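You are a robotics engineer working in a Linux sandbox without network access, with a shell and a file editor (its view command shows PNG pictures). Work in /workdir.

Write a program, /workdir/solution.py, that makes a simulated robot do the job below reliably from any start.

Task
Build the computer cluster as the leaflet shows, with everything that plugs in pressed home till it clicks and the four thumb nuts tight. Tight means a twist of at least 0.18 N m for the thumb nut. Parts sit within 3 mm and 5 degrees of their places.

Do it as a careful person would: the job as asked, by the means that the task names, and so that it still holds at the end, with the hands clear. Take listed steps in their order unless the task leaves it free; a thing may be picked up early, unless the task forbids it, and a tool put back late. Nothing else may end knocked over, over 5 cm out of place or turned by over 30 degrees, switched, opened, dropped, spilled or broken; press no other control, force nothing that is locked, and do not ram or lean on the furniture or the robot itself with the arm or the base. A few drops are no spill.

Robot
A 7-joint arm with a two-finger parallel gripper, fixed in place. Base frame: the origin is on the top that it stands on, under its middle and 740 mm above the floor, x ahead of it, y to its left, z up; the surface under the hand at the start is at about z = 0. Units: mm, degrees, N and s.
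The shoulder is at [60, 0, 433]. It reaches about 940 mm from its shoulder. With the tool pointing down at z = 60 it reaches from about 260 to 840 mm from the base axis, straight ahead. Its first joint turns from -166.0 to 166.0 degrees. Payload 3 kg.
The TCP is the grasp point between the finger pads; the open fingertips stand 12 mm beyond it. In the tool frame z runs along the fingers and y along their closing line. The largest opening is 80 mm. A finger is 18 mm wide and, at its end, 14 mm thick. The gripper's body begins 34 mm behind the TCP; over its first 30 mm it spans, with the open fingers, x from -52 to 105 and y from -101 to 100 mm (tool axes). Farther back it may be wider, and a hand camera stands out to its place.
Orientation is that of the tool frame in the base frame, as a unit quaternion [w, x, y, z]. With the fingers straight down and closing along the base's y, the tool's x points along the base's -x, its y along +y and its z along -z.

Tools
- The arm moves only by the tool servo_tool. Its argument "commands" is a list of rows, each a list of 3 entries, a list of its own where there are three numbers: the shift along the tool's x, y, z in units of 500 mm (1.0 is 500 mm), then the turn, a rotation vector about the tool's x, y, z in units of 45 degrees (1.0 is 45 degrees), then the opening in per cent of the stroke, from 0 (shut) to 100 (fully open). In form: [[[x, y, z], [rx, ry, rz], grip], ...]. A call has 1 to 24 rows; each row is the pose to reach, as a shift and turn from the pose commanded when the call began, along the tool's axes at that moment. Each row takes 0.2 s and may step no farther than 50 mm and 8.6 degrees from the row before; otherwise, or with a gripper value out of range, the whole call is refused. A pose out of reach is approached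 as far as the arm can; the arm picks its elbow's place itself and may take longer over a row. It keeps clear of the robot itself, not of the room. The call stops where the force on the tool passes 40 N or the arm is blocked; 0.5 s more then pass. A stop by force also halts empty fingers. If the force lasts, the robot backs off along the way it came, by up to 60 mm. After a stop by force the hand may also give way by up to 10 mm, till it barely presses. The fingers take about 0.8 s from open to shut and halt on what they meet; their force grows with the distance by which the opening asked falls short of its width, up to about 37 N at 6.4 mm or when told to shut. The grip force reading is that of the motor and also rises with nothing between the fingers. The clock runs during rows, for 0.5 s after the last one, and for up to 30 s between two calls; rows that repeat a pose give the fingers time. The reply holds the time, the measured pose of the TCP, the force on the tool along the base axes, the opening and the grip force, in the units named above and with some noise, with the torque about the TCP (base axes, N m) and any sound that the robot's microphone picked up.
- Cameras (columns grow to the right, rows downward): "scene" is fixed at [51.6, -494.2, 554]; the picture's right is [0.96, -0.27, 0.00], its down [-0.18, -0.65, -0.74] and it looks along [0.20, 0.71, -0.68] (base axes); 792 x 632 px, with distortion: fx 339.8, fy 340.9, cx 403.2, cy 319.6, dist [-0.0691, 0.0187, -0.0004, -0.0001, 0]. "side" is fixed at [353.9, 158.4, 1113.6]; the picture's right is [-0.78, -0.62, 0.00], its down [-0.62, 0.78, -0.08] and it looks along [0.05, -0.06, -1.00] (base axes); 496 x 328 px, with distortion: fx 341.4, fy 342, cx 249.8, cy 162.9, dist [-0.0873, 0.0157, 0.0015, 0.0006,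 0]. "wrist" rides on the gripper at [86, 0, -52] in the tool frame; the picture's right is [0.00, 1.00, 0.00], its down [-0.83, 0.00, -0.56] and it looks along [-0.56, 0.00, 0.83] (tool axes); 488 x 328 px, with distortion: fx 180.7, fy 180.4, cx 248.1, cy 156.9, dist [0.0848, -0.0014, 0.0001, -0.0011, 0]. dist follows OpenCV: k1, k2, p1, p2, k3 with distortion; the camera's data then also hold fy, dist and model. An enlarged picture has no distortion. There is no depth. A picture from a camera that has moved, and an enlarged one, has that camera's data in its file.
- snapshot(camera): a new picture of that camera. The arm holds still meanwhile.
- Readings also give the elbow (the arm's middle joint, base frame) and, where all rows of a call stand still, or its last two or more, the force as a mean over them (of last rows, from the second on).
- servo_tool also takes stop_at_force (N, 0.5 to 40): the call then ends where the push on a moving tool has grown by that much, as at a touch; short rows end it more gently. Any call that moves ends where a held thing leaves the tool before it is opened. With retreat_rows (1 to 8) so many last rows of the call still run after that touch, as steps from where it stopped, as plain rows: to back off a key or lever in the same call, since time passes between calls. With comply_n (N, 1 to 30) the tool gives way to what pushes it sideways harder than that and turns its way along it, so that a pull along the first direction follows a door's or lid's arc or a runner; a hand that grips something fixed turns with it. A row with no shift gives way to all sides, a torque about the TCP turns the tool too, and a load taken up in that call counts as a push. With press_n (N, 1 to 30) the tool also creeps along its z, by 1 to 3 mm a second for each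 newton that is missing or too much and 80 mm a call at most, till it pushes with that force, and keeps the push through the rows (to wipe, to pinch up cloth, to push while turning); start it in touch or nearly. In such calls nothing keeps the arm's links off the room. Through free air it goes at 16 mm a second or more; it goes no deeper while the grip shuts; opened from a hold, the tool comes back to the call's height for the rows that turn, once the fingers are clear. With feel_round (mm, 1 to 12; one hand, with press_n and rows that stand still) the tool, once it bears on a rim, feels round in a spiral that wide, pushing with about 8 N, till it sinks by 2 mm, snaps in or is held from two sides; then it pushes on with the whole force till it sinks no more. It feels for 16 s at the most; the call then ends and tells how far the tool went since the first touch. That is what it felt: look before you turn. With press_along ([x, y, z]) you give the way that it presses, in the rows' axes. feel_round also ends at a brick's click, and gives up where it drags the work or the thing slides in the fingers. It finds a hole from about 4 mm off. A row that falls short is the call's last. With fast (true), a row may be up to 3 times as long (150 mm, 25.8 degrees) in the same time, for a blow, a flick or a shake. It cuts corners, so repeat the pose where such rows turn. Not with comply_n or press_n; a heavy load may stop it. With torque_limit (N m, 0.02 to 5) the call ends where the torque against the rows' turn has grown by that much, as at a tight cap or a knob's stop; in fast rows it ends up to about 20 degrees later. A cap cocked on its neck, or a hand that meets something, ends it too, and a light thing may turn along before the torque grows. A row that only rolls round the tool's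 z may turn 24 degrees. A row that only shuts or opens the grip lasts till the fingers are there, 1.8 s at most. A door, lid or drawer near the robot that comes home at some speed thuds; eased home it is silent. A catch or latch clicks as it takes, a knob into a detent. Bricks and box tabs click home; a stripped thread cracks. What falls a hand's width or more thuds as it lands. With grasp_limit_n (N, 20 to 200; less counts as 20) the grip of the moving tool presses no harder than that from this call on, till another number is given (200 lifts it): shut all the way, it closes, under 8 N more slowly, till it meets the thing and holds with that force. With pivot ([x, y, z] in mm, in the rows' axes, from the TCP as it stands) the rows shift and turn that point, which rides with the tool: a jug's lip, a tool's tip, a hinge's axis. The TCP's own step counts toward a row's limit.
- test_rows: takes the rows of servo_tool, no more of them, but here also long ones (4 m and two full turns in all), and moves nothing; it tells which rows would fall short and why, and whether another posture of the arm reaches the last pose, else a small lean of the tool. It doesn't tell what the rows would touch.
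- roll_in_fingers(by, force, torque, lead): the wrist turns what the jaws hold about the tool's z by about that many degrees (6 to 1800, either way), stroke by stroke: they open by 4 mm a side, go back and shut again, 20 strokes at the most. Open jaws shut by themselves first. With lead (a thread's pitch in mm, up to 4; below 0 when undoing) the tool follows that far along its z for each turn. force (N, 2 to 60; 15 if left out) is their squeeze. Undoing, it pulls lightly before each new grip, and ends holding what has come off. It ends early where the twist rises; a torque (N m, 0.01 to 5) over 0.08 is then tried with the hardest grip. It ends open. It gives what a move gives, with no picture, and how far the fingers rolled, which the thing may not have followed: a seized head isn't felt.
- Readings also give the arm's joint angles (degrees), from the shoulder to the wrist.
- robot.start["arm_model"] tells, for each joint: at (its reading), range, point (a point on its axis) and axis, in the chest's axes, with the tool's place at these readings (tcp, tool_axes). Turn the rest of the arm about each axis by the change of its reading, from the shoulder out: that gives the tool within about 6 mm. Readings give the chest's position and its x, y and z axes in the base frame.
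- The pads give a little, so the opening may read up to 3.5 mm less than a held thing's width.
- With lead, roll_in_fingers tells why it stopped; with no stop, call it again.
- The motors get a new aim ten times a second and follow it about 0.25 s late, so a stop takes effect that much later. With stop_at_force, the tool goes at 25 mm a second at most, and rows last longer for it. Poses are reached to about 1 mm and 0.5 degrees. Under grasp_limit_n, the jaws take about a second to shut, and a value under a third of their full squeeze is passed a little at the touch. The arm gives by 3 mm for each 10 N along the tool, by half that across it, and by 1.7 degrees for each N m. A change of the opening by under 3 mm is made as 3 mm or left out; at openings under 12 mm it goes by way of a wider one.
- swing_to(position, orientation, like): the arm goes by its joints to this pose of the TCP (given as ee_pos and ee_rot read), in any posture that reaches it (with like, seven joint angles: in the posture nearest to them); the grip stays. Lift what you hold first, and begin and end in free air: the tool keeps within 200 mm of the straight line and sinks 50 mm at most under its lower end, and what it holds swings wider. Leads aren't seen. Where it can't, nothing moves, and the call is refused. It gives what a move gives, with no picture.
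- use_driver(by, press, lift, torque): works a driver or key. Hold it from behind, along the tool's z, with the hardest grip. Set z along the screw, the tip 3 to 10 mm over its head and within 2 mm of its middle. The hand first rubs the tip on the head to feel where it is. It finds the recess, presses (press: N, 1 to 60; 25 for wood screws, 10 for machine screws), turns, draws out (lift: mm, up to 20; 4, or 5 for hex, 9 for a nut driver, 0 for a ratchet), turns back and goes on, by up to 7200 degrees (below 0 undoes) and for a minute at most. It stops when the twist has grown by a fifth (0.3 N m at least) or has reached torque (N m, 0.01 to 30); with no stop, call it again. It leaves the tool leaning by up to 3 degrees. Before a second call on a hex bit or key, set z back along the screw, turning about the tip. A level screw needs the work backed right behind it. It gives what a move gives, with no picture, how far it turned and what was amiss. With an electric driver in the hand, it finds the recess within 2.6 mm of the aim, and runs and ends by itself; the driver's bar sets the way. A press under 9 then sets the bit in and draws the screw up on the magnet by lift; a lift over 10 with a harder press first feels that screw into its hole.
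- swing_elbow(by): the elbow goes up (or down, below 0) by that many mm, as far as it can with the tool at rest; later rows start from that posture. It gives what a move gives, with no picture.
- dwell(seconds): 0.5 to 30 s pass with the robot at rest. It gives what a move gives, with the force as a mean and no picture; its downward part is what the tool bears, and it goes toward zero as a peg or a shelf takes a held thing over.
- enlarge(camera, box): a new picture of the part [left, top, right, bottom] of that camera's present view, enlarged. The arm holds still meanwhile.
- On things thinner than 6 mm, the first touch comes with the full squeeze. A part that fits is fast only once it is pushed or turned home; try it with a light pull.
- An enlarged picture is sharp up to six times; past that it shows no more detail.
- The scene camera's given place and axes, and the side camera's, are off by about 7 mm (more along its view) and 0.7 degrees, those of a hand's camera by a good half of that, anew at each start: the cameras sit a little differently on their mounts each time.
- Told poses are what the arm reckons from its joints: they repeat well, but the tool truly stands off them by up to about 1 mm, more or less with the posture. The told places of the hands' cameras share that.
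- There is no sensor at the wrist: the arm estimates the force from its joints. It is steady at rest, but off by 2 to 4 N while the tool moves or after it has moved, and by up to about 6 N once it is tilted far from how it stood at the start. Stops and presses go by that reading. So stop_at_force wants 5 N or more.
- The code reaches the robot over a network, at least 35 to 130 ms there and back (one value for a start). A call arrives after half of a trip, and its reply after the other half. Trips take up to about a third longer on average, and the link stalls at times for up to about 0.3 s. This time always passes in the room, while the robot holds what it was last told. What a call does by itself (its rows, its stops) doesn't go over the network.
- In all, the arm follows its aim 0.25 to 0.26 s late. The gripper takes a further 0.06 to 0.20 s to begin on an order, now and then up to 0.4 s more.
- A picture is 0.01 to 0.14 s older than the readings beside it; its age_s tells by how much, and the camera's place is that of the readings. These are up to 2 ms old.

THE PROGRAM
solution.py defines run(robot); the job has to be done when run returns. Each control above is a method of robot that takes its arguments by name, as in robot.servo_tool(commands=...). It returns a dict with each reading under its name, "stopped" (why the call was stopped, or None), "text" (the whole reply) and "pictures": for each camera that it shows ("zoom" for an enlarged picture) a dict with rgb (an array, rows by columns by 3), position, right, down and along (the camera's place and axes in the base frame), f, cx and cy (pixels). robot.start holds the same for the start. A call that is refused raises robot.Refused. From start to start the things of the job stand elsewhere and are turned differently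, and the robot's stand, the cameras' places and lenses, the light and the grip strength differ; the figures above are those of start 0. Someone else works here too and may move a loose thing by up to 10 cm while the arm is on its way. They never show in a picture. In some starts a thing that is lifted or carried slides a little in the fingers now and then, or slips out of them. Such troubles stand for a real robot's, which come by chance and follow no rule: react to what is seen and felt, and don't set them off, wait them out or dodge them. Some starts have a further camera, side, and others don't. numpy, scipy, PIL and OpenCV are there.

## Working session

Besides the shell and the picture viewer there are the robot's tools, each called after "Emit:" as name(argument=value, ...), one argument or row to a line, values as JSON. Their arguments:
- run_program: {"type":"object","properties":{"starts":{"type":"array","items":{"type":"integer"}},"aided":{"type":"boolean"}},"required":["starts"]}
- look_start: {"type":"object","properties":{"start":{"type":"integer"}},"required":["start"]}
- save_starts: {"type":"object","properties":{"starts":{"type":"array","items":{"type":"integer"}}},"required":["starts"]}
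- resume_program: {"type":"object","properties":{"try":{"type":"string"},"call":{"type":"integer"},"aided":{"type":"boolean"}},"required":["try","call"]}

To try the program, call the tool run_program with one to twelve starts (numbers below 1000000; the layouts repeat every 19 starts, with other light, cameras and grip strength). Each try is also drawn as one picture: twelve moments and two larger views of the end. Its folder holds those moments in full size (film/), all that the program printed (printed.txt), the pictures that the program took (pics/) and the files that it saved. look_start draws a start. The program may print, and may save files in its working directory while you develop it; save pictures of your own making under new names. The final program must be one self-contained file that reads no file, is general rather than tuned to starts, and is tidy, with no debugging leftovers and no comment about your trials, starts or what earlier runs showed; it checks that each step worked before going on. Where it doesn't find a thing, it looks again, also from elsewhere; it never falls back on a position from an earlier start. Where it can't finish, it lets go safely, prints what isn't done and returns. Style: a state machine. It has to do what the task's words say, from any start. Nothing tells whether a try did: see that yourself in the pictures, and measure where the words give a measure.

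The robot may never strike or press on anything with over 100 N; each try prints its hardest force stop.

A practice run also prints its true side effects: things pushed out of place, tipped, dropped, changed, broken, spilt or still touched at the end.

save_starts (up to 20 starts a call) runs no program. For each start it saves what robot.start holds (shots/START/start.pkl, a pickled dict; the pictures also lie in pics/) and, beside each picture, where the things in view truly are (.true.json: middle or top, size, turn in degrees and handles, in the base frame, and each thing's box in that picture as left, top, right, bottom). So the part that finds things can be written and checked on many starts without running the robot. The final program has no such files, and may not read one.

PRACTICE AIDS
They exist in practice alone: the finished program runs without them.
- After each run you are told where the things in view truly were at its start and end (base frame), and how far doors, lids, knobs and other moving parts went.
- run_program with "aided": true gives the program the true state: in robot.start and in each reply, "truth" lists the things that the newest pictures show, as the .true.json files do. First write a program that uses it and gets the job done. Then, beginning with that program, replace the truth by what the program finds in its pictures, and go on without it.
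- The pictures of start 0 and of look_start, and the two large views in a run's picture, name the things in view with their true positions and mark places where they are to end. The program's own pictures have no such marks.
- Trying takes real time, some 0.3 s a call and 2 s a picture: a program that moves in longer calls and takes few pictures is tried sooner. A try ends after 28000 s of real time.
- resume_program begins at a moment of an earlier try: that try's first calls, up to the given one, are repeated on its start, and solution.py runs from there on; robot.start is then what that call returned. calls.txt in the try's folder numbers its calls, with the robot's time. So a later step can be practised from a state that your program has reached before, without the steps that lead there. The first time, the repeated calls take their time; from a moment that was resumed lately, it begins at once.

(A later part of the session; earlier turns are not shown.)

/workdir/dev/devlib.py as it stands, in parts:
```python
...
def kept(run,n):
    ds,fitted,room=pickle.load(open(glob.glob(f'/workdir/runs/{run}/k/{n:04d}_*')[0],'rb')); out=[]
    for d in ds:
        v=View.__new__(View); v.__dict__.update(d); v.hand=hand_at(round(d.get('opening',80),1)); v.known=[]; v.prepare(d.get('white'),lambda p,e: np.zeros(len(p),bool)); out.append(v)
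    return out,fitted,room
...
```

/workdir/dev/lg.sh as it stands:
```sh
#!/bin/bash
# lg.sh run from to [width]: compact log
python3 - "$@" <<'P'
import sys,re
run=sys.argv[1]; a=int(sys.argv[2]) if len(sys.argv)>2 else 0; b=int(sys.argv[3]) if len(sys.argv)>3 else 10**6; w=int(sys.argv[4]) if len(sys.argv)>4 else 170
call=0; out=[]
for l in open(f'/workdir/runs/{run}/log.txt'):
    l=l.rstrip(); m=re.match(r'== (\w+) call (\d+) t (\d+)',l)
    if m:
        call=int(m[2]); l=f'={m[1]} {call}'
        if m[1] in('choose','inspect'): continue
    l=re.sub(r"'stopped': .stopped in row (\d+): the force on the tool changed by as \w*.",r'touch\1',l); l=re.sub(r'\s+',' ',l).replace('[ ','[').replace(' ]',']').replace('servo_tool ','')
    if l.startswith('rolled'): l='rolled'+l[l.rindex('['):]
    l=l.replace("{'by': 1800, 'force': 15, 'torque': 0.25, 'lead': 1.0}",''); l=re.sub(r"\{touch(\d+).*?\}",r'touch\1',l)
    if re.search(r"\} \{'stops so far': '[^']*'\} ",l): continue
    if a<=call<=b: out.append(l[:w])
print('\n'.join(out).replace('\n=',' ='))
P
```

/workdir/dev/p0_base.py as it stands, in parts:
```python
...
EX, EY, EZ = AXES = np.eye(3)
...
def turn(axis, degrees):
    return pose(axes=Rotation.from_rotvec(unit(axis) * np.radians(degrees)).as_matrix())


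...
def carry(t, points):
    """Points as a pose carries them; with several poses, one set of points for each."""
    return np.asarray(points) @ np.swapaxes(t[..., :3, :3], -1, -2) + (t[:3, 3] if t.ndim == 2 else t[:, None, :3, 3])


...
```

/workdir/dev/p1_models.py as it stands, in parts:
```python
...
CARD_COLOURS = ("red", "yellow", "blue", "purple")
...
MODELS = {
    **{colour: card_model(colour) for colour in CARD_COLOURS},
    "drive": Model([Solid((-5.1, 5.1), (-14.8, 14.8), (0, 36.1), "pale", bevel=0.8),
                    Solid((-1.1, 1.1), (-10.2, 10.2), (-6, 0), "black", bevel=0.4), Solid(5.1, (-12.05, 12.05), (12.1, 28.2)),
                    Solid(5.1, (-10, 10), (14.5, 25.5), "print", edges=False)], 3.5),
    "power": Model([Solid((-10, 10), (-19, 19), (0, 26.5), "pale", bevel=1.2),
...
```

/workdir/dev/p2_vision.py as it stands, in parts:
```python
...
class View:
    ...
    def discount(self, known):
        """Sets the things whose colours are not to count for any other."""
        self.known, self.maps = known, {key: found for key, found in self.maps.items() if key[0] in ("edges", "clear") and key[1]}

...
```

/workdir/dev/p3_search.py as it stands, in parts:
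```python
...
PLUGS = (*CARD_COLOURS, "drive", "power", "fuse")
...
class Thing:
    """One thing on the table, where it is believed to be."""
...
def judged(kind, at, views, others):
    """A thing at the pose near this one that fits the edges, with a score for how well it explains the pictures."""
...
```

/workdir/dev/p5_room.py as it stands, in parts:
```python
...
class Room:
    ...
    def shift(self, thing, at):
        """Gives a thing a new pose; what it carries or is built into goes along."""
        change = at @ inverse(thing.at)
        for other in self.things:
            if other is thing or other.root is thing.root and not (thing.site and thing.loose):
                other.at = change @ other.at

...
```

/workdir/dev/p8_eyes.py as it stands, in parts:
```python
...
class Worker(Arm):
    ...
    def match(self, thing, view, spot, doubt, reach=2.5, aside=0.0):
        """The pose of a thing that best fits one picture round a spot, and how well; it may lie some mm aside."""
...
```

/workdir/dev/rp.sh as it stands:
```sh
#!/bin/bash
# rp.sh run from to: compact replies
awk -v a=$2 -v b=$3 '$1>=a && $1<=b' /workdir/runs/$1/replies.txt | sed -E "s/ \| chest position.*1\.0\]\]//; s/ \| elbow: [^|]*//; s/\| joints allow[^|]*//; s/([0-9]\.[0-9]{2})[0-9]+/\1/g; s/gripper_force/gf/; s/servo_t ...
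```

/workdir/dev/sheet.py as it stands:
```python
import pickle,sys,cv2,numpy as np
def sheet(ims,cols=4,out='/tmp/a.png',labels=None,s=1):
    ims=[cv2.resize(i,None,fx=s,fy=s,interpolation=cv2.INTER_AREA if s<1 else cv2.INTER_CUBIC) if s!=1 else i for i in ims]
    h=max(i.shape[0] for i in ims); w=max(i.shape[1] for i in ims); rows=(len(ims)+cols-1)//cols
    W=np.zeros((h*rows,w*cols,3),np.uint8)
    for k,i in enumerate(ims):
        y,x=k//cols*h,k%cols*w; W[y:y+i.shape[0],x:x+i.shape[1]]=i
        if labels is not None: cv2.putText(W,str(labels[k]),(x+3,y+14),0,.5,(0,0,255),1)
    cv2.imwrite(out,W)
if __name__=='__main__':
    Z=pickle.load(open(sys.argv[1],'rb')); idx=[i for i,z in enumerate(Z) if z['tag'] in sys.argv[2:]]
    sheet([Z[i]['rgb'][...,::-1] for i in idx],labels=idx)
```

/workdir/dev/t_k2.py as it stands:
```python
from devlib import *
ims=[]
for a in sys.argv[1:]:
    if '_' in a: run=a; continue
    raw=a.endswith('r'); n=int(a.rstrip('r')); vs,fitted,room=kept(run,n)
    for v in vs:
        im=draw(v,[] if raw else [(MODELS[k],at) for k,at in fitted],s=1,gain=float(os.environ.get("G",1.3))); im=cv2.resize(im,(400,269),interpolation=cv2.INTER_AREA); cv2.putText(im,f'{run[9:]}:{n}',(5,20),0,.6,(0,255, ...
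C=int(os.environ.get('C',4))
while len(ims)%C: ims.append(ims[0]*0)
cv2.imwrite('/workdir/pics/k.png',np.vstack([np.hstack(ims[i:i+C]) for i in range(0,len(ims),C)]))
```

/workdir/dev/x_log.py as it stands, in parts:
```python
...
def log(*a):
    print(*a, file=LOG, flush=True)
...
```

View /workdir/pics/k.png

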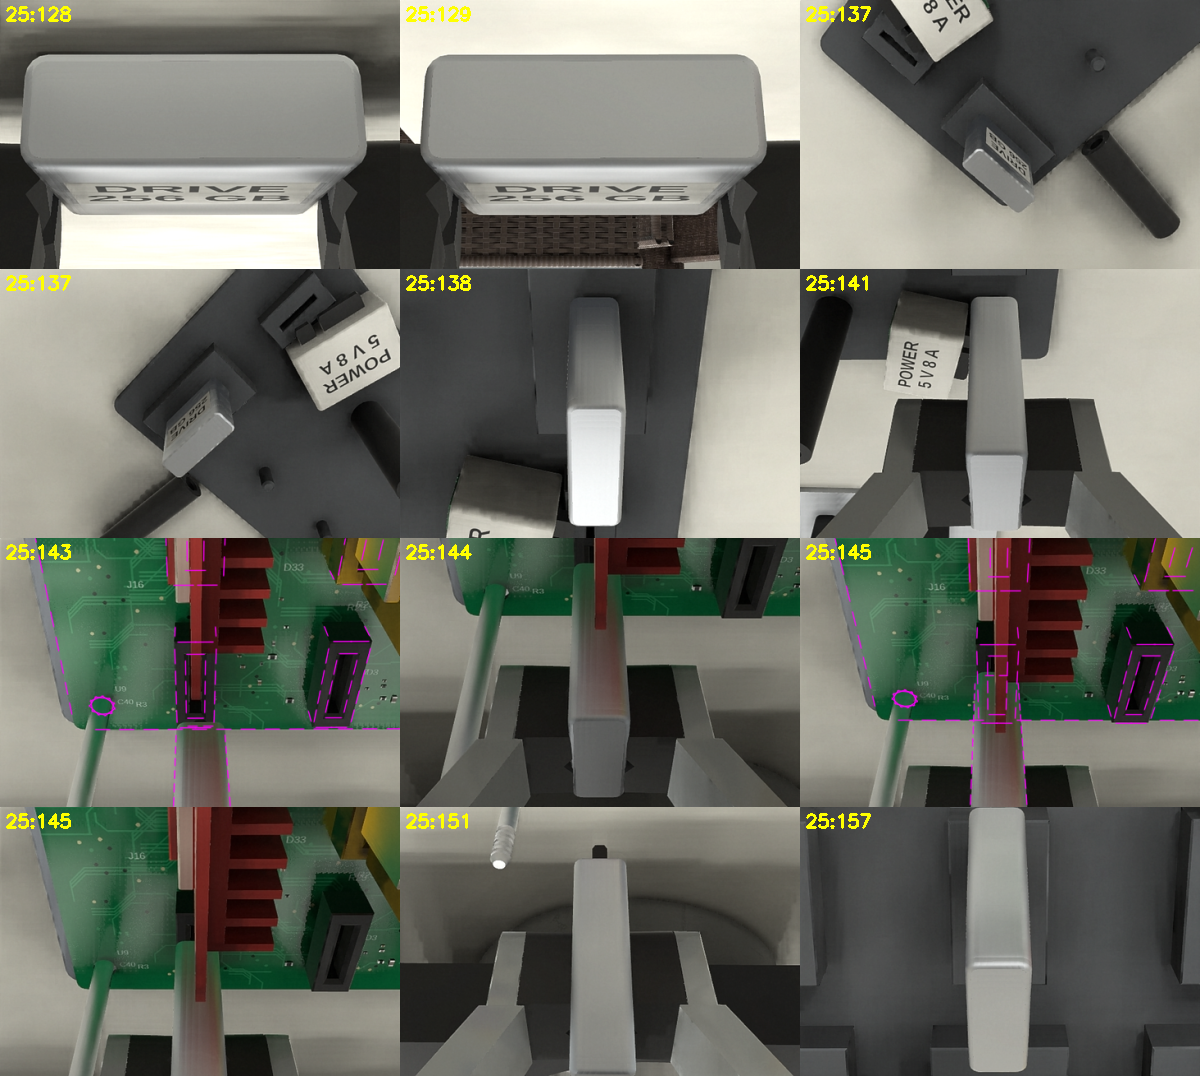

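```bash
cd /workdir/dev; cat > t_st.py <<'E'
import re,glob,sys,collections
rows=collections.defaultdict(list)
for run in sorted(glob.glob(f'/workdir/runs/{sys.argv[1]}_*')):
    kind=use=None; cur=None
    for l in open(run+'/log.txt'):
        m=re.match(r'(PICK|REPLAN) (\w+) \S+ w(\d+) tcp(\[.*?\]) -> (\w+)',l)
        if m: kind,w,use=m[2],m[3],m[5]
        if l.startswith('== insert'): cur=[run[-2:],l.split()[3],w]; continue
        if cur is not None:
            if l.startswith('=='):
                k='card' if kind in('red','yellow','blue','purple') else kind
                rows[k,use].append(cur+['FAIL' if 'recover' in l else '']); cur=None
            elif 'standoff' in l:
                z=re.findall(r'-?\d+\.?\d*',l)[2]; z=f'{float(z):.1f}'
                if cur[-1]!=z: cur.append(z)
            elif l.startswith('felt'): cur.append('F')
for key in sorted(rows):
    if len(sys.argv)>2 and not any(a in key for a in sys.argv[2:]): continue
    print(key, len(rows[key]), 'fail', sum(r[-1]=='FAIL' for r in rows[key]))
    print('   ok first:', ' '.join(sorted((r[3]+('F' if 'F' in r else '') for r in rows[key] if r[-1]=='' and len(r)>4), key=lambda s: float(s.rstrip('F')))))
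    print('   fail:', ' | '.join(f"{r[0]}@{r[1]} w{r[2]} "+','.join(r[3:-1]) for r in rows[key] if r[-1]))
E
python3 t_st.py 024 | cut -c1-1100
```

```text
('board', 'goal') 15 fail 3
   ok first: 0.1 0.1 0.2 0.3 0.3 0.4 0.5 0.5 0.6 0.6 0.7 0.9
   fail: 33@241 w13 74.3 | 33@261 w13 74.4 | 33@281 w13 75.2
('card', 'goal') 46 fail 4
   ok first: 2.6 3.1 3.6 3.9 4.0 4.1 4.1 4.1 4.3 4.6 4.6 4.7 4.8 4.8 4.8 4.9 4.9 4.9 4.9 5.0 5.0 5.1 5.1 5.1 5.2 5.2 5.3 5.3 5.5 5.5 5.5 5.6 5.6 5.6 5.7 5.8 5.8 5.8F 5.9F 5.9F 6.0F 6.1F
   fail: 22@262 w44 0.4,0.3 | 22@285 w44 0.3 | 22@308 w44 0.4,0.3 | 35@299 w13 5.8,3.7
('card', 'holder') 50 fail 10
   ok first: -1.2 -0.7 -0.6 -0.6 -0.5 -0.5 -0.5 -0.4 -0.4 -0.3 -0.2 -0.2 -0.2 -0.1 -0.1 -0.1 0.0 0.0 0.0 -0.0 0.1 0.2 0.2 0.2 0.2 0.2 0.2 0.3 0.3 0.3 0.5 0.5 0.5 0.5 0.6 0.6 0.6 0.7 0.7 5.7F
   fail: 22@332 w44 3.6,F,3.5 | 22@355 w44 3.7,F,3.2 | 22@378 w44 3.4,F,3.3 | 22@402 w44 3.3,F,3.4 | 22@425 w44 3.2,F,3.2 | 23@709 w44 5.0,F,5.0 | 23@734 w44 4.5,F,4.3 | 23@759 w44 4.5,F,4.3 | 23@784 w44 4.4,F,4.4 | 23@808 w44 4.4,F,4.3
('deck', 'goal') 14 fail 10
   ok first: 0.3 0.4 0.7 1.0
   fail: 19@1451 w14 10.6 | 19@1471 w14 6.3 | 19@1491 w14 6.2 | 19@1602 w14 11.8 | 35@1793 w14 12.5 | 35@1813 w14 14.8 | 35@1927 w14 12.2 | 35@1947 w14 12.2 | 35@1967 w14 11.8 | 35@2029 w14 12.5
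('drive', 'goal') 55 fail 26
   ok first: -0.1 1.1 1.2 1.2 1.3 1.4 1.4 1.4 1.7 1.9 2.0 2.7 2.8 3.5 3.9 4.1 4.3 4.5 4.7 4.7 4.7 4.7 4.8F 5.1F 5.1F 5.2F 5.3F 5.4F 5.4F
   fail: 25@929 w10 4.6,4.3 | 25@953 w10 4.3,2.2 | 25@1021 w10 -0.4,-1.2 | 25@1322 w10 3.4,1.2 | 25@1396 w10 0.7,-1.4 | 25@1463 w10 -0.2,-2.2 | 25@1486 w10 0.8,-0.8 | 25@1607 w10 4.0,2.9 | 25@1631 w10 -0.3,-3.7 | 25@1654 w10 0.5,-3.1 | 25@1727 w10 -0.2,-0.9 | 27@782 w10 0.1,-0.2 | 27@806 w10 -0.1,-0.2 | 27@830 w10 -0.1,-0.3 | 27@904 w10 0.1,0.0 | 27@928 w10 1.0,0.9 | 27@952 w10 1.0,0.8 | 27@1026 w10 -0.1 | 27@1050 w10 0.3,0.2 | 27@1115 w10 0.3,-1.2 | 27@1139 w10 -0.0,-1.3 | 27@1163 w10 -0.8,-1.6 | 27@1237 w10 0.3,-0.7 | 35@1051 w10 4.2,4.0 | 35@1075 w10 4.4,4.2 | 35@1099 w10 4.4,4.3
('drive', 'holder') 44 fail 0
   ok first: -0.8 -0.6 -0.6 -0.5 -0.4 -0.4 -0.4 -0.4 -0.3 -0.3 -0.2 -0.2 -0.2 -0.1 -0.1 -0.1 -0.1 -0.0 0.0 -0.0 0.1 0.1 0.1 0.1 0.2 0.2 0.3 0.4 0.4 0.5 0.5 0.5 0.5 0.6 0.6 0.6 0.7 0.7 0.7 0.7 0.8 2.6F 2.7F 3.9F
   fail: 
('fuse', 'goal') 6 fail 0
   ok first: 5.0F 5.1F 5.3F 5.6F 5.8F 6.0F
   fail: 
('fuse', 'holder') 6 fail 0
   ok first: 0.0 0.1 0.1 0.1 0.5 3.7F
   fail: 
('nut', 'goal') 11 fail 0
   ok first: 5.3 5.4 5.5 5.7 5.9 6.1 6.2 6.4 6.4 7.0 8.9F
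   fail: 
('power', 'goal') 7 fail 1
   ok first: 5.7F 5.9F 5.9F 5.9F 6.0F 6.3F
   fail: 36@1456 w38 6.0,F,6.3
('power', 'holder') 6 fail 0
   ok first: -0.5 -0.5 -0.1 0.1 0.2 0.5
   fail: 
('spacer', 'goal') 24 fail 0
   ok first: -0.3 -0.1 -0.1 -0.0 -0.0 0.1 0.1 0.2 0.4 0.4 0.4 0.8 0.8 0.9 7.1F 25.9F 33.4F 35.4F 35.8F 42.7F 68.7F 69.2F 70.7F 71.2F
   fail: 
```

```bash
cd /workdir/dev; ./lg.sh 024_start25 990 1060 150 | cut -c1-250 | head -48; ./lg.sh 024_start25 1290 1500 100 | grep -E "PICK|REPLAN|FAULT|SLID|standoff|heard|close" | cut -c1-160
```

```text
=pick 990
PICK drive 1.8 w10 tcp[0 0 32] -> goal -5° [366. 248. 14.] -5° [247. 22. 28.]
 travel 0 1
[158] glance drive 0.55 [-1.34 -0.05 0.15] [0.02 -0.05 -0.04]
at grip [-0.21 0.31 0.2 -0.14 0.26 -0.29]
[159] note drive 0.28 [-0.01 -0. -0.02 0. -0.03 -0.] 9.6 =lift 1001
[160] load drive 0.86 [-0. 0. 0.] 9.6
[161] note drive 0.46 [0.07 -0.28 -0.03 -0.25 0.37 -0.23] 9.6 =bring 1004
 travel 15 3
 REFUSED 1005 swing_to {'position': [345.819, 8.126, 220.681], 'orientation': [0.025, 0.989, 0.001, 0.146], 'like': [-7.885, -3.973, 29.056, 162.504,  =align 1009
[162] load drive 0.7 [0. 0. 0.] 9.6
[163] glance board 0.7 [0.79 0.42 -0.13] [0.02 -0.02 -0.25]
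[164] load drive 0.67 [0. 0. 0.] 9.6
[165] glance board 0.71 [0.49 -0.02 0.2] [-0. -0.03 0.02] =insert 1021
 standoff [0.27 -0.13 -0.42] [-0.4, -0.8, -1.4]
 standoff [0.27 -0.13 -0.42] [-0.4, -0.8, -1.4]
 standoff [0.29 0.43 -1.22] [-1.8, 1.9, 25.3]
FAULT the drive did not go in =recover 1028
[166] load drive 0.28 [-0. 0. 0.] 9.6 SLID =replan 1031
REPLAN drive 22.9 w10 tcp[0 0 32] -> table 0° [249. 475. 7.] =bring 1031
 travel 0 3
[167] load drive 0.31 [-0. 0. 0.] 9.6 =put_down 1036 =release 1038
opened [0.05 0.88 0.74] [-0.9, -0.9, -1.4]
 travel 0 6
 travel 0 1
[168] close drive [299.83 -599.41 5.42] 0.79 moved [0.62 4.48] up [1. -0.08 0.01 5.26] =pick 1051
PICK drive 7.0 w30 tcp[14 0 22] -> holder -25° [287. -607. 5.] 65° [422. -427. 16.]
 travel 0 1
[169] glance drive 0.43 [0.03 1.15 -0.15] [-0.96 0.06 -0.2]
at grip [-0.25 -0.73 0.1 0.25 -0.25 -0.06]
[170] note drive 0.2 [0. 0. 0.01 -0. 0. 0.] 29.0
 standoff [0.51 -0.02 3.41] [-0.1, 0.1, -0.5]
 standoff [0.51 -0.02 3.41] [-0.1, 0.1, -0.5]
 standoff [-0.06 -1.86 1.22] [-6.3, -2.8, 25.4]
FAULT the drive did not go in =recover 1329
[231] load drive 0.44 [-0.09 -1.26 -6.27] 9.6 SLID =replan 1332
REPLAN drive 2.0 w10 tcp[0 0 31] -> goal 1° [249. -58. 29.] =bring 1332
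[232] load drive 0.63 [-2.02 -1.13 -11.6] 9.6 SLID =replan 1339
REPLAN drive 3.1 w10 tcp[0 3 30] -> holder 12° [365. 297. 16.] =bring 1339
 standoff [0.36 0.1 0.42] [0.3, -0.6, -0.2]
 standoff [0.36 0.1 0.42] [0.3, -0.6, -0.2]
PICK drive 1.7 w10 tcp[0 0 32] -> goal -5° [367. 297. 14.] -5° [249. -58. 29.]
 standoff [0.13 -0.67 0.68] [-0.1, -0.2, -0.4]
 standoff [0.13 -0.67 0.68] [-0.1, -0.2, -0.4]
 standoff [0.43 -1.35 -1.41] [-3.4, 2.9, 25.7]
FAULT the drive did not go in =recover 1403
[247] load drive 0.49 [0.15 -2.31 -3.67] 9.6 SLID =replan 1406
REPLAN drive 3.4 w10 tcp[0 0 29] -> holder 0° [366. 297. 16.] =bring 1406
 standoff [-0.3 -0.35 0.58] [0.1, -0.6, -1.0]
 standoff [-0.3 -0.35 0.58] [0.1, -0.6, -1.0]
PICK drive 1.5 w10 tcp[0 0 32] -> goal -5° [366. 297. 13.] -5° [249. -58. 29.]
 standoff [-0.17 0.12 -0.17] [-0.7, -0.6, -0.9]
 standoff [-0.17 0.12 -0.17] [-0.7, -0.6, -0.9]
 standoff [-0.28 -1.13 -2.16] [-6.8, -2.8, 25.6]
FAULT the drive did not go in =recover 1469
[262] load drive 0.63 [-0.33 -2.01 1.2] 9.6 SLID =replan 1472
REPLAN drive 2.2 w10 tcp[0 0 29] -> goal -6° [250. -58. 29.] =bring 1472
 standoff [-0.85 -0.07 0.79] [1.4, -0.6, -0.7]
 standoff [-0.85 -0.07 0.79] [1.4, -0.6, -0.7]
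 standoff [-0.51 -0.72 -0.81] [-5.7, -4.1, 25.3]
FAULT the drive did not go in =recover 1493
[267] load drive 0.17 [0. 0. -0.] 9.6 SLID =replan 1496
REPLAN drive 19.9 w10 tcp[0 0 29] -> table 0° [99. 500. 7.] =bring 1496
```

```bash
cd /workdir/dev; C=4 python3 t_k2.py 024_start25 158 161 164 165 166 166r 231 232 245 246 247 247r; ./rp.sh 024_start25 1021 1028 330
```

```text
1021 enlarge {'camera': 'wrist', 'box': [170, 110, 338, 224]}  2.89 times; it has an f, cx and cy of its own
1022 {'stop_at_force': 10} [0.92 0.68 1.6 ] time: 1196.9 ee_pos: [248.1, 22.1, 68.0] force: [-0.4, -0.6, -1.7] torque: [0.17, 0.05, 0.03] grip_width: 9.6 gf: 26.6 q: [25.6, 30.7, -2.0, 157.0, 136.9, 4.2, 66.5]
1023 {'stop_at_force': 10} [-0.09 -0.31  0.39] time: 1197.8 ee_pos: [248.1, 22.0, 67.8] force: [-0.3, -1.0, -2.2] torque: [0.33, 0.05, -0.08] grip_width: 9.6 gf: 27.1 q: [25.2, 30.6, -1.9, 157.2, 136.8, 4.6, 66.6]
1024 {'stop_at_force': 10} [-0.11 -0.41  0.19] time: 1198.8 ee_pos: [247.6, 22.8, 67.6] force: [-0.4, -1.1, -1.9] torque: [0.28, -0.01, 0.0] grip_width: 9.6 gf: 26.6 q: [25.4, 30.7, -1.9, 157.2, 137.0, 4.6, 66.6]
1025 {'stop_at_force': 6} [1.09 0.44 7.91] time: 1200.1 ee_pos: [247.9, 22.0, 59.2] force: [-0.4, -0.8, -1.4] torque: [0.19, -0.02, 0.02] grip_width: 9.6 gf: 27.0 q: [26.6, 32.6, -3.3, 156.3, 137.8, 6.0, 65.8]
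1026 {'press_n': 26, 'press_along': [0.09, 0.00, 0.99]} [0. 0. 0.] time: 1203.1 ee_pos: [248.4, 22.1, 58.4] force: [-1.8, 1.9, 25.3] mean force: [-1.64, 1.91, 23.81] torque: [0.21, -0.06, 0.03] grip_width: 9.6 gf: 27.2 q: [26.9, 32.9, -3.4, 156.1, 138.0, 6.0, 65.7]
1027 {'press_n': 30, 'press_along': [0.09, 0.00, 0.99]} [0. 0. 0.] time: 1206.0 ee_pos: [248.4, 22.3, 53.4] force: [-0.9, 2.4, 28.7] mean force: [-1.01, 2.08, 27.32] torque: [0.19, 0.22, -0.03] grip_width: 9.6 gf: 27.2 q: [28.1, 34.1, -4.4, 155.4, 138.9, 6.7, 65.1]
1028 {} [ -3.02   0.07 -35.87] time: 1208.2 ee_pos: [248.4, 22.0, 80.2] force: [-0.6, -0.7, -2.1] torque: [0.09, 0.08, 0.03] grip_width: 9.6 gf: 26.8 q: [23.0, 27.7, 0.4, 158.5, 135.3, 2.5, 67.9]
```

View /workdir/pics/k.png

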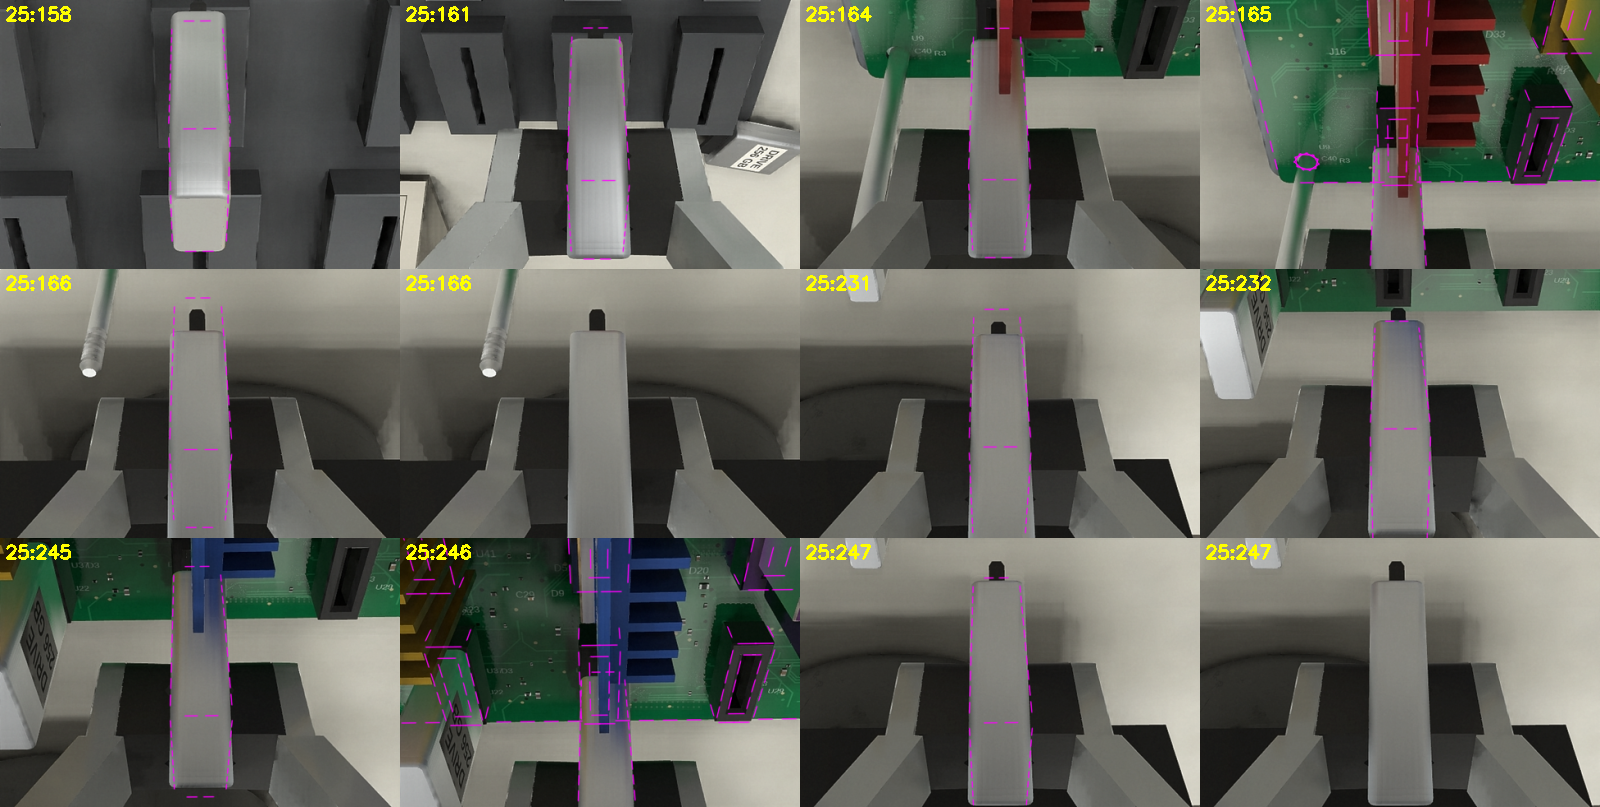

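```bash
cd /workdir/dev; for r in /workdir/runs/024_*; do echo -n "${r: -2} "; grep "^==" $r/log.txt | tail -1; done; ./lg.sh 024_start22 150 290 150 | grep -vE "travel|^\[[0-9]+\] load" | cut -c1-200 | head -50
```

```text
19 == finish call 2018 t 2814 wall 5728 cpu 327 295MB
21 == finish call 1024 t 1248 wall 2794 cpu 275 299MB
22 == choose call 662 t 930 wall 2328 cpu 219 305MB
23 == recover call 816 t 1051 wall 2463 cpu 254 305MB
24 == choose call 2017 t 2494 wall 4888 cpu 387 324MB
25 == recover call 1734 t 2046 wall 4050 cpu 341 323MB
27 == recover call 1244 t 1519 wall 3344 cpu 265 324MB
32 == finish call 671 t 888 wall 2141 cpu 220 283MB
33 == release call 2238 t 3355 wall 6538 cpu 364 329MB
34 == finish call 2378 t 2568 wall 4878 cpu 411 311MB
35 == recover call 2034 t 2595 wall 5025 cpu 391 315MB
36 == insert call 2410 t 3226 wall 6308 cpu 377 318MB
=lift 157
[8] note drive 0.59 [0.2 0.44 0.17 0.21 0.93 0.02] 28.8 =bring 160
opened [-0.33 -0.49 -0.51] [-0.1, -0.4, -1.2]
[10] close board [167.2 628.6 5.71] 0.76 moved [0.26 0.24] up [-0. 0. 1. -0.09]
[11] close base [282.81 349.64 44.9] 0.61 moved [0.57 0.09] up [-0. 0. 1. -0.35] =pick 190
PICK board 2.4 w13 tcp[8 4 16] -> goal 0° [167. 629. -0.] 0° [283. 350. 16.]
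[12] glance board 0.84 [0.74 -0.52 0.21] [0.02 0.04 -0.09]
at grip [-0.3 -0.24 -0.34 -0.04 -0.02 0.02]
[13] note board 0.66 [-0.01 0.01 -0. -0.03 -0.01 -0.] 12.9 =lift 201
[15] note board 0.79 [-0.92 0.14 0.19 0.12 -0. -0.07] 12.9 =bring 204
[17] glance base 0.71 [0.34 0.22 0.38] [-0.02 -0. 0.13]
[19] glance base 0.7 [0.18 -0.06 -0.08] [-0.03 0. -0.14] =insert 218
 standoff [-0.15 0.65 0.64] [-1.2, 1.4, -2.0]
 standoff [-0.15 0.65 0.64] [-1.2, 1.4, -2.0] =release 222
opened [0.68 -0.2 -0.65] [-1.2, 1.4, -0.7]
[20] close in site board 0.81 [-0.87 0.33 0.1 0.03 0.06 0.01] =pick 233
PICK red 4.7 w44 tcp[12 0 28] -> goal 39° [400. 636. 8.] -5° [306. 423. 28.]
[21] glance red 0.47 [-0.3 -0.1 0.15] [-0.23 0. -0.18]
at grip [0.54 0.1 -0.22 -0.22 -0.27 0.09]
[22] note red 0.26 [0. 0.01 0. -0. -0. -0.] 43.4 =lift 244
[24] note red 0.42 [-0.23 0.21 -0.38 0.11 -0.25 -0.04] 43.4 =bring 247
[26] glance board 0.62 [-0.11 -0.41 0.03] [-0.01 -0. 0.01]
[28] glance board 0.68 [-0.15 -0.04 -0.09] [-0.02 -0.01 -0.09] =insert 262
 standoff [0.43 -0.49 0.4] [-0.1, 2.5, -0.3]
 standoff [0.43 -0.49 0.4] [-0.1, 2.5, -0.3]
 standoff [-0.74 0.33 0.33] [-3.3, -3.8, 26.2]
FAULT the red did not go in =recover 269
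REPLAN red 3.0 w44 tcp[12 0 28] -> goal -5° [305. 422. 28.] =bring 272
[31] glance board 0.62 [0.1 0.2 0.03] [0. -0.01 0.11]
[33] glance board 0.67 [-0.07 -0.37 -0.14] [-0.01 0.03 -0.09] =insert 285
 standoff [0.42 -0.09 0.33] [-0.6, 1.7, 0.8]
 standoff [0.42 -0.09 0.33] [-0.6, 1.7, 0.8]
 standoff [-0.34 0.39 0.3] [-4.7, -5.8, 25.4]
FAULT the red did not go in
```

```bash
cd /workdir/dev; grep -nE "close red|hunt.*red" /workdir/runs/024_start22/log.txt | cut -c1-200 | head -5; ./lg.sh 024_start23 640 740 150 | grep -vE "travel" | cut -c1-200 | head -40; ls /workdir/runs/024_start22/k | head -24 | tr '\n' ' '
```

```text
37:hunt [('red', [382.0, 627.0, 18.0], 0.36), ('red', [397.0, 646.0, 15.0], 0.33)]
49:[2] close red [390.66 635.18  23.32] 0.51 moved [ 20.6 100.1] up [0.69 0.02 0.72 7.73]
276:[70] close red [440.2  723.65  13.23] 0.65 moved [  7.83 176.09] up [-1.   -0.01 -0.   17.51]
424:[110] close red [440.01 723.47  13.81] 0.66 moved [0.59 1.02] up [-1.    0.01 -0.   18.07]
=lift 648
[93] load blue 0.87 [-0. 0. -0.] 11.7
[94] note blue 0.39 [-0.02 0.22 -0.31 -0.52 -0.81 0.42] 11.7 =bring 651
[95] load blue 0.91 [0. 0. -0.] 11.7
[96] glance board 0.59 [0.37 0.22 -0.2] [0.03 0. 0.07]
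[97] load blue 0.9 [-0. 0. 0.] 11.7
[98] glance board 0.61 [0.28 -0.12 0.01] [0.05 -0.01 0.04] =insert 665
 ! 669 {'stop_at_force': 6} touch5 [-1.3, -1.2, 0.1]
 standoff [0.45 0.61 3.97] [-1.3, -1.2, 0.1]
 standoff [0.45 0.61 3.97] [-1.3, -1.2, 0.1]
 ! 670 {'press_n': 26, 'press_along': [-0.009245085670587128, 0.010372538127731753, 0.9999034647623385]} {'heard': 'snap'} [-3.0, -6.9, 25.2] =release 670
opened [-1.2 -0.37 1.73] [0.0, 0.1, -0.6]
[99] close yellow [103.14 724.97 8.66] 0.65 moved [5.39 4.] up [1. -0.01 0.01 4.19] =pick 678
PICK yellow 6.7 w44 tcp[18 0 22] -> holder -24° [119. 718. 4.] 65° [428. 601. 16.]
[100] glance yellow 0.58 [-0.23 0.77 -0.16] [-0.31 -0.16 -0.11]
at grip [-0.7 -0.05 0.48 0.15 -0.11 -0.01]
[101] note yellow 0.38 [0.07 0. 0.08 -0.01 -0.2 0.] 43.2 =lift 689
[102] load yellow 0.78 [0. -0. -0.] 43.2
[103] note yellow 0.46 [0.07 0.1 -0.44 -0.18 -0.25 0.23] 43.2 =bring 692
[104] load yellow 0.79 [-0. 0. -0.] 43.2
[105] glance card tray 0.82 [1.54 1.88 0.48] [-0.03 0.03 0.27]
[106] load yellow 0.74 [0. -0. 0.] 43.2
[107] glance card tray 0.8 [-0.07 0.11 0.74] [-0.04 0.04 0.21] =insert 709
 ! 713 {'stop_at_force': 6} touch3 [0.0, -1.0, -1.4]
 standoff [-0.3 -0.27 5.05] [0.0, -1.0, -1.4]
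 ! 714 {'press_n': 10, 'feel_round': 3, 'press_along': [-0.9075358661832983, -0.0022110417707786947, 0.41996876417803375]} {'the tool went since the f
felt [1.1, -2.9, -0.2]
 standoff [1.87 0.98 4.99] [3.2, -0.8, 6.7]
[108] load yellow 0.72 [0. 0. 0.] 43.2
FAULT the yellow did not go in =recover 717
[109] load yellow 0.73 [0. 0. 0.] 43.2 =replan 720
REPLAN yellow 4.9 w44 tcp[18 0 21] -> holder 65° [429. 603. 17.] =bring 720
[110] load yellow 0.73 [0. 0. -0.] 43.2
[111] glance card tray 0.83 [-0.05 -0.37 -0.02] [-0.02 0.02 -0.01]
[112] load yellow 0.7 [0. 0. 0.] 43.2
[113] glance card tray 0.82 [0.34 -0.1 0.43] [-0.02 0.02 -0.14] =insert 734
 ! 738 {'stop_at_force': 6} touch4 [1.6, -0.5, -1.0]
 standoff [-0.88 0.37 4.55] [1.6, -0.5, -1.0]
 ! 739 {'press_n': 10, 'feel_round': 3, 'press_along': [-0.9080603856283295, -0.0015622570518056213, 0.41883635874341263]} {'the tool went since the f
felt [2.5, -0.3, -0.1]
0001_board.pkl 0002_close_red.pkl 0003_close_board.pkl 0004_close_drive.pkl 0005_glance_drive.pkl 0006_note_drive.pkl 0007_load_drive.pkl 0008_note_drive.pkl 0009_load_drive.pkl 0010_close_board.pkl 0011_close_base.pkl 0012_glance_board.pkl 0013_note_board.pkl 0014_load_board.pkl 0015_note_board.pkl 0016_load_board.pkl 0017_glance_base.pkl 0018_load_board.pkl 0019_glance_base.pkl 0020_close_board.pkl 0021_glance_red.pkl 0022_note_red.pkl 0023_load_red.pkl 0024_note_red.pkl 
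```

```bash
cd /workdir/dev; C=4 python3 t_k2.py 024_start22 2 21 24 27 024_start23 99 100 103 105 106 107r 108r
```

```text
(no output)
```

View /workdir/pics/k.png

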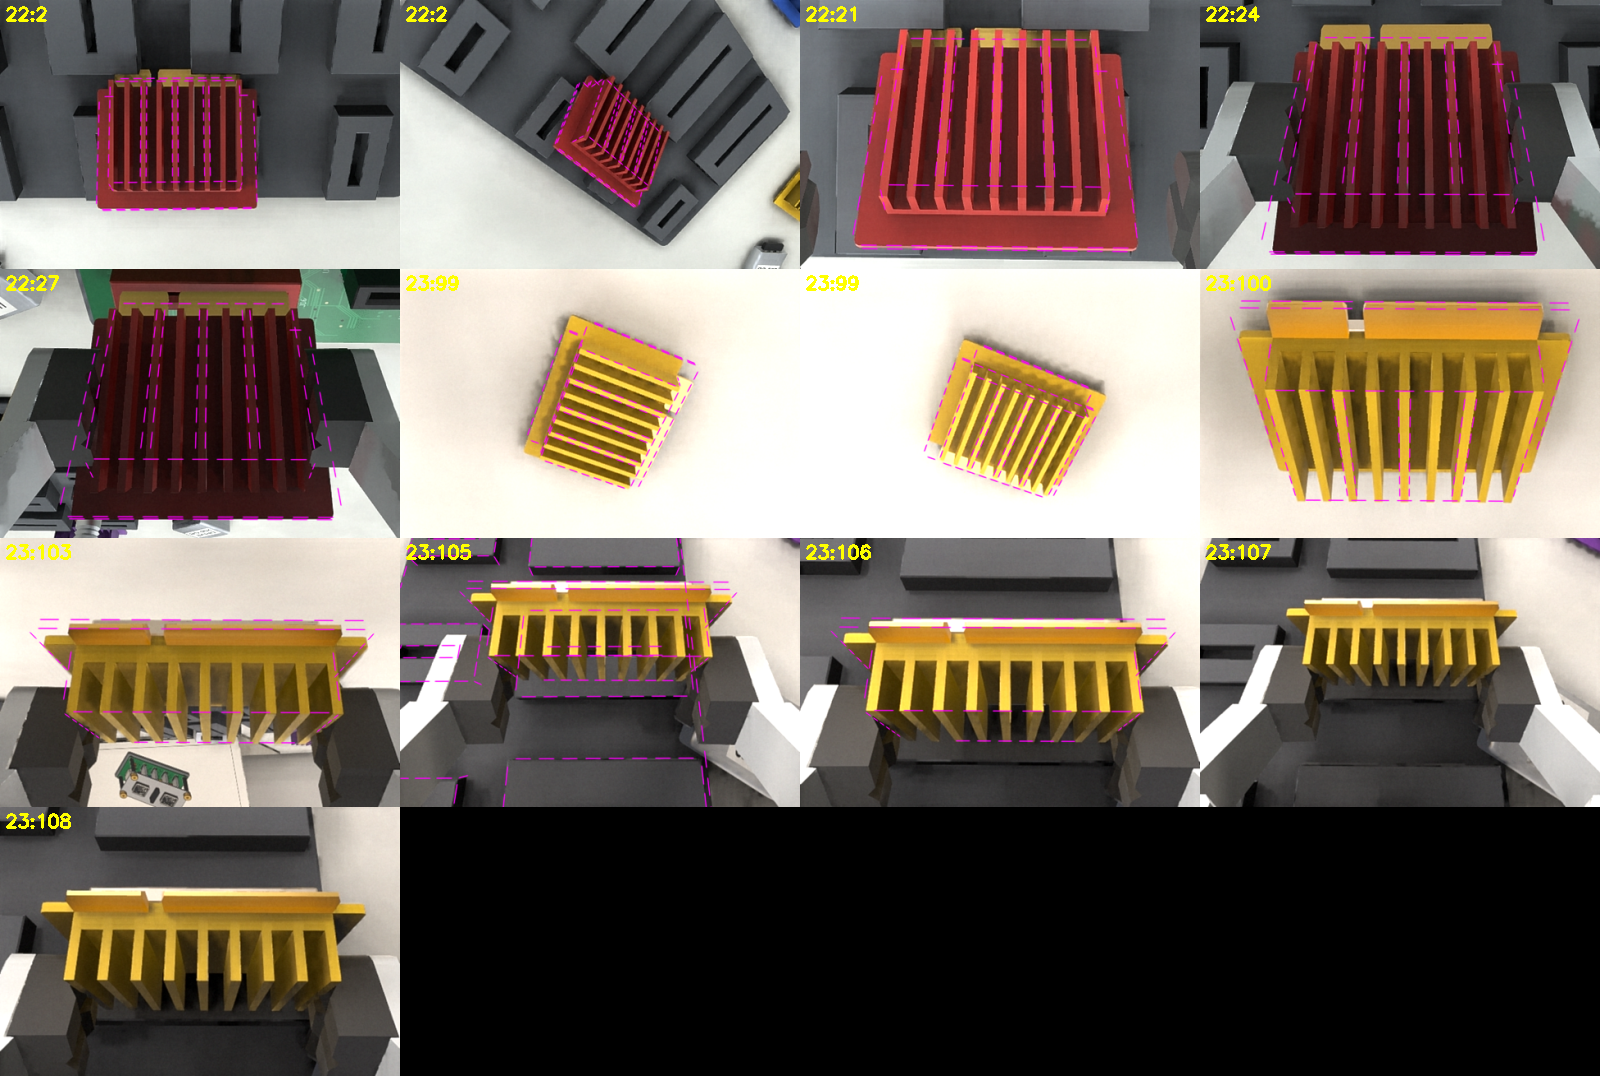

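```bash
cd /workdir/dev; sed -n 1,60p devlib.py | cut -c1-200
```

```text
import os; os.environ["OPENBLAS_NUM_THREADS"]="1"
import glob,pickle,os,sys
HERE=os.path.dirname(os.path.abspath(__file__))
def log(*a): print(*a)
def keep(*a): pass
for f in sorted(glob.glob(HERE+'/p[0-9]_*.py')): exec(compile(open(f).read(),f,'exec'))
from sheet import sheet
np.set_printoptions(precision=2,suppress=True,linewidth=160)
def draw(view,items,s=2,gain=1):
    im=cv2.resize(np.clip(view.rgb[...,::-1]*float(gain),0,255).astype('u1'),None,fx=s,fy=s,interpolation=cv2.INTER_CUBIC)
    for model,at in items:
        p,t,seen,_=model.edges_from(carry(inverse(at),view.eye)); h=model.step*.3
        a=(view.project(carry(at,(p-t*h)[seen]))+.5)*s-.5; b=(view.project(carry(at,(p+t*h)[seen]))+.5)*s-.5
        for u,v in zip(a,b):
            if abs(u).max()<5000 and abs(v).max()<5000: cv2.line(im,tuple((u*16).astype(int)),tuple((v*16).astype(int)),(255,0,255),1,cv2.LINE_AA,4)
    return im
def load_views(path):
    out=[]
    for d in pickle.load(open(path,'rb')):
        v=View.__new__(View); v.__dict__.update({k:x for k,x in d.items() if k in('rgb','f','centre','size','told','tool','opening','camera','eye','axes')}); v.hand=hand_at(round(d.get('opening',80),1
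    return out
def ortho(v,at,xr,yr,s):
    x,y=np.meshgrid(np.arange(*xr,1/s),np.arange(yr[1],yr[0],-1/s)); P=carry(at,np.stack([x,y,0*x],-1)); px=v.project(P)
    return sample(v.rgb[...,::-1].copy(),px),v.inside(px)&((P-v.eye)@v.axes[:,2]>10)
def gridlines(im,xr,yr,s,step):
    for a in range(int(np.ceil(xr[0]/step))*step,int(xr[1]),step): X=int((a-xr[0])*s); cv2.line(im,(X,0),(X,im.shape[0]),(255,160,0),1); cv2.putText(im,str(a),(X+1,11),0,.4,(0,0,255),1)
    for a in range(int(np.ceil(yr[0]/step))*step,int(yr[1]),step): Y=int((yr[1]-a)*s); cv2.line(im,(0,Y),(im.shape[1],Y),(255,160,0),1); cv2.putText(im,str(a),(1,Y-1),0,.4,(0,0,255),1)
    return im
import json,time
def run_dir(s): return sorted(d for d in glob.glob(f'/workdir/runs/0*_start{s}') if os.path.exists(d+'/fine.pkl'))[-1]
def chain_for(s): return Chain(pickle.load(open(f'/workdir/shots/{s%19}/start.pkl','rb')))
def truth(s):
    seen={}
    for f in sorted(glob.glob(f'/workdir/shots/{s%19}/pics/*.true.json')):
        for t in json.load(open(f))['things']: seen[(t['name'],tuple(t['centre']))]=t
    K={'carrier':'board','fan':'deck'}
    for t in seen.values(): n=t['name'].replace(' computer card','').replace('plug-in ','').split()[0]; t['kind']=K.get(n,n)
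    return list(seen.values())

class Up(pickle.Unpickler):
    def persistent_load(self, p):
        return MODELS[p[1]] if p[0] == 'model' else globals()[p[1]] if p[0] == 'class' else None
def ck(run, call=None):
    fs=sorted(glob.glob(f'/workdir/runs/{run}/ck/{call if call is not None else "*"}_*.pkl'),key=lambda f:(int(os.path.basename(f).split('_')[0]),f))
    b,state,calls,_=Up(open(fs[-1],'rb')).load(); return b
def mark(*a): pass
def describe(m):
    out = f'{m.cost:.1f} w{m.width:.0f} tcp{np.round(m.grip[:3,3]).astype(int)} -> {m.stops[-1].site.use}'
    for st in m.stops:
        tool = st.at @ m.grip; out += f' {np.degrees(np.arccos(-tool[2,2].clip(-1,1)))*np.sign(tool[2,0]+1e-3):.0f}° {st.at[:3,3].round()}'
    return out
def kept(run,n):
    ds,fitted,room=pickle.load(open(glob.glob(f'/workdir/runs/{run}/k/{n:04d}_*')[0],'rb')); out=[]
    for d in ds:
        v=View.__new__(View); v.__dict__.update(d); v.hand=hand_at(round(d.get('opening',80),1)); v.known=[]; v.prepare(d.get('white'),lambda p,e: np.zeros(len(p),bool)); out.append(v)
    return out,fitted,room
def why(room,t,sites,n=10,here=True):
    ends=[[Site("here",None,guises(t))],sites]
    g=grips_of(t.kind,ends)
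    for sites in ends:
```

```bash
cd /workdir/dev; cat > t_flip.py <<'E'
from devlib import *
def flips(kind):
    if kind in CARD_COLOURS: c=np.array([0,0,17.6]); ts=[turn(EX,180)]
    else: c=MODELS[kind].solids[0].middle; ts=[turn(EX,180),turn(EY,180),turn(EZ,180)]
    if kind=='fuse': ts=ts[:1]
    return [shift(*c)@t@shift(*-c) for t in ts]
out=[]
for run in sorted(glob.glob('/workdir/runs/024_*')):
    name=os.path.basename(run)
    for f in sorted(glob.glob(run+f'/k/*_{sys.argv[1]}_*')):
        n=int(os.path.basename(f)[:4]); kind=os.path.basename(f)[:-4].split('_')[2]
        if kind not in PLUGS: continue
        vs,fitted,room=kept(name,n); at=fitted[0][1]
        if abs(at[2,2])>0.9: continue
        others=[Thing(k,a) for k,a in room]; me=min((t for t in others if t.kind==kind),key=lambda t:np.linalg.norm(t.middle-carry(at,MODELS[kind].middle)),default=None); others=[t for t in others if t is not me]
        for v in vs: v.discount(others)
        s=[judged(kind,a,vs,others).score for a in [at]+[at@fl for fl in flips(kind)]]
        out.append((s[0]-max(s[1:]),name[9:],n,kind,np.round(s,2)))
out.sort(key=lambda r:r[0])
print(len(out),np.percentile([r[0] for r in out],[10,25,50,75]))
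for r in out[:22]: print(f'{r[0]:.2f}',*r[1:])
E
(python3 t_flip.py close > /tmp/a.txt &  python3 t_flip.py glance > /tmp/b.txt; wait); paste /tmp/a.txt /tmp/b.txt | column -t -s$'\t'
```

```text
bash: column: command not found
```

```bash
paste /tmp/a.txt /tmp/b.txt
```

```text
172 [0.07 0.09 0.13 0.19]	154 [0.02 0.09 0.18 0.26]
-0.14 25 3 drive [0.32 0.4  0.47 0.32]	-0.11 23 6 drive [0.65 0.47 0.52 0.76]
-0.09 23 99 yellow [0.65 0.74]	-0.10 34 209 fuse [0.56 0.66]
-0.07 23 5 drive [0.63 0.41 0.46 0.7 ]	-0.07 35 240 fuse [0.58 0.65]
0.01 25 271 drive [0.55 0.4  0.44 0.54]	-0.06 36 226 fuse [0.56 0.62]
0.03 21 145 drive [0.76 0.47 0.39 0.74]	-0.05 36 220 fuse [0.59 0.64]
0.03 32 102 drive [0.75 0.47 0.38 0.71]	-0.04 36 201 drive [0.66 0.65 0.71 0.46]
0.03 36 146 drive [0.74 0.46 0.39 0.71]	-0.03 33 251 power [0.78 0.81 0.71 0.65]
0.04 24 4 drive [0.69 0.48 0.54 0.65]	-0.01 25 272 drive [0.36 0.37 0.37 0.36]
0.04 32 3 drive [0.7  0.37 0.33 0.66]	-0.00 22 79 yellow [-0. -0.]
0.05 32 100 drive [0.66 0.38 0.3  0.61]	-0.00 24 12 drive [0.61 0.4  0.35 0.61]
0.05 22 106 purple [0.67 0.62]	0.00 23 100 yellow [0.55 0.55]
0.05 27 119 drive [0.58 0.36 0.53 0.53]	0.01 32 11 drive [0.69 0.47 0.4  0.68]
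0.05 34 123 drive [0.7  0.41 0.33 0.64]	0.01 34 29 purple [0.54 0.53]
0.06 25 12 drive [0.62 0.46 0.5  0.57]	0.01 27 120 drive [0.54 0.39 0.53 0.49]
0.06 36 225 fuse [0.74 0.68]	0.02 22 111 purple [0.52 0.5 ]
0.06 35 245 fuse [0.7  0.64]	0.02 22 107 purple [0.51 0.49]
0.06 19 124 drive [0.69 0.5  0.42 0.63]	0.03 21 146 drive [0.8  0.42 0.38 0.77]
0.07 35 4 drive [0.77 0.41 0.33 0.71]	0.03 19 60 purple [0.62 0.59]
0.07 24 93 drive [0.8  0.43 0.36 0.73]	0.03 23 50 yellow [0.58 0.54]
0.07 25 5 drive [0.74 0.54 0.52 0.67]	0.04 33 226 fuse [0.64 0.6 ]
0.07 36 200 drive [0.59 0.52 0.52 0.42]	0.05 23 39 blue [0.67 0.62]
0.07 33 231 fuse [0.75 0.68]	0.05 25 56 purple [0.6  0.56]
```

```bash
cd /workdir/dev; for r in /workdir/runs/02[34]_*; do grep -E "close drive.*up \[ ?-" $r/log.txt | sed "s|^|${r: -11} |" | cut -c1-130; done; C=6 python3 t_k2.py 024_start23 5 024_start27 119 024_start21 145 024_start32 102 024_start36 146 024_start24 4; grep -iE "drive" /workdir/runs/024_start24/*.txt | grep -i turned | cut -c1-260 | tail -5; ls /workdir/runs/024_start24
```

```text
/023_start1 [163] close drive [386.71 472.74  24.02] 0.41 moved [4.85 7.91] up [-0.16  0.92  0.37 18.46]
023_start11 [4] close drive [330.49 528.43   8.1 ] 0.63 moved [0.75 2.23] up [-0.99 -0.1  -0.06  8.95]
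023_start11 [7] close drive [223.42 577.21  17.69] 0.7 moved [1.68 5.91] up [-1.   -0.05  0.01 17.51]
023_start12 [129] close drive [355.75 295.17  14.04] 0.38 moved [ 24.13 129.88] up [-0.96 -0.29  0.01 13.85]
023_start12 [169] close drive [ 420.87 -326.24   29.43] 0.56 moved [28.79 82.59] up [-0.   -0.    1.   14.38]
023_start12 [196] close drive [352.28 317.89  28.75] 0.65 moved [  5.91 176.24] up [-0.  -0.   1.  13.7]
023_start12 [217] close drive [352.77 315.07  29.06] 0.7 moved [  5.12 179.77] up [-0.    0.    1.   14.01]
024_start23 [5] close drive [281.57 605.02  16.24] 0.63 moved [0.82 8.65] up [-0.99  0.02  0.11 14.54]
024_start25 [269] close drive [122.28 498.89  25.59] 0.27 moved [23.66  7.22] up [-0.11  0.01  0.99 10.63]
024_start27 [117] close drive [ 211.58 -385.27   23.22] 0.34 moved [ 14.73 179.66] up [-1.   -0.01 -0.03 23.74]
024_start27 [119] close drive [ 225.82 -370.9    15.13] 0.58 moved [3.71 1.55] up [-0.92 -0.04  0.38  9.4 ]
calls.txt
ck
film
film.png
k
log.txt
pics
printed.txt
replies.txt
solution.py
```

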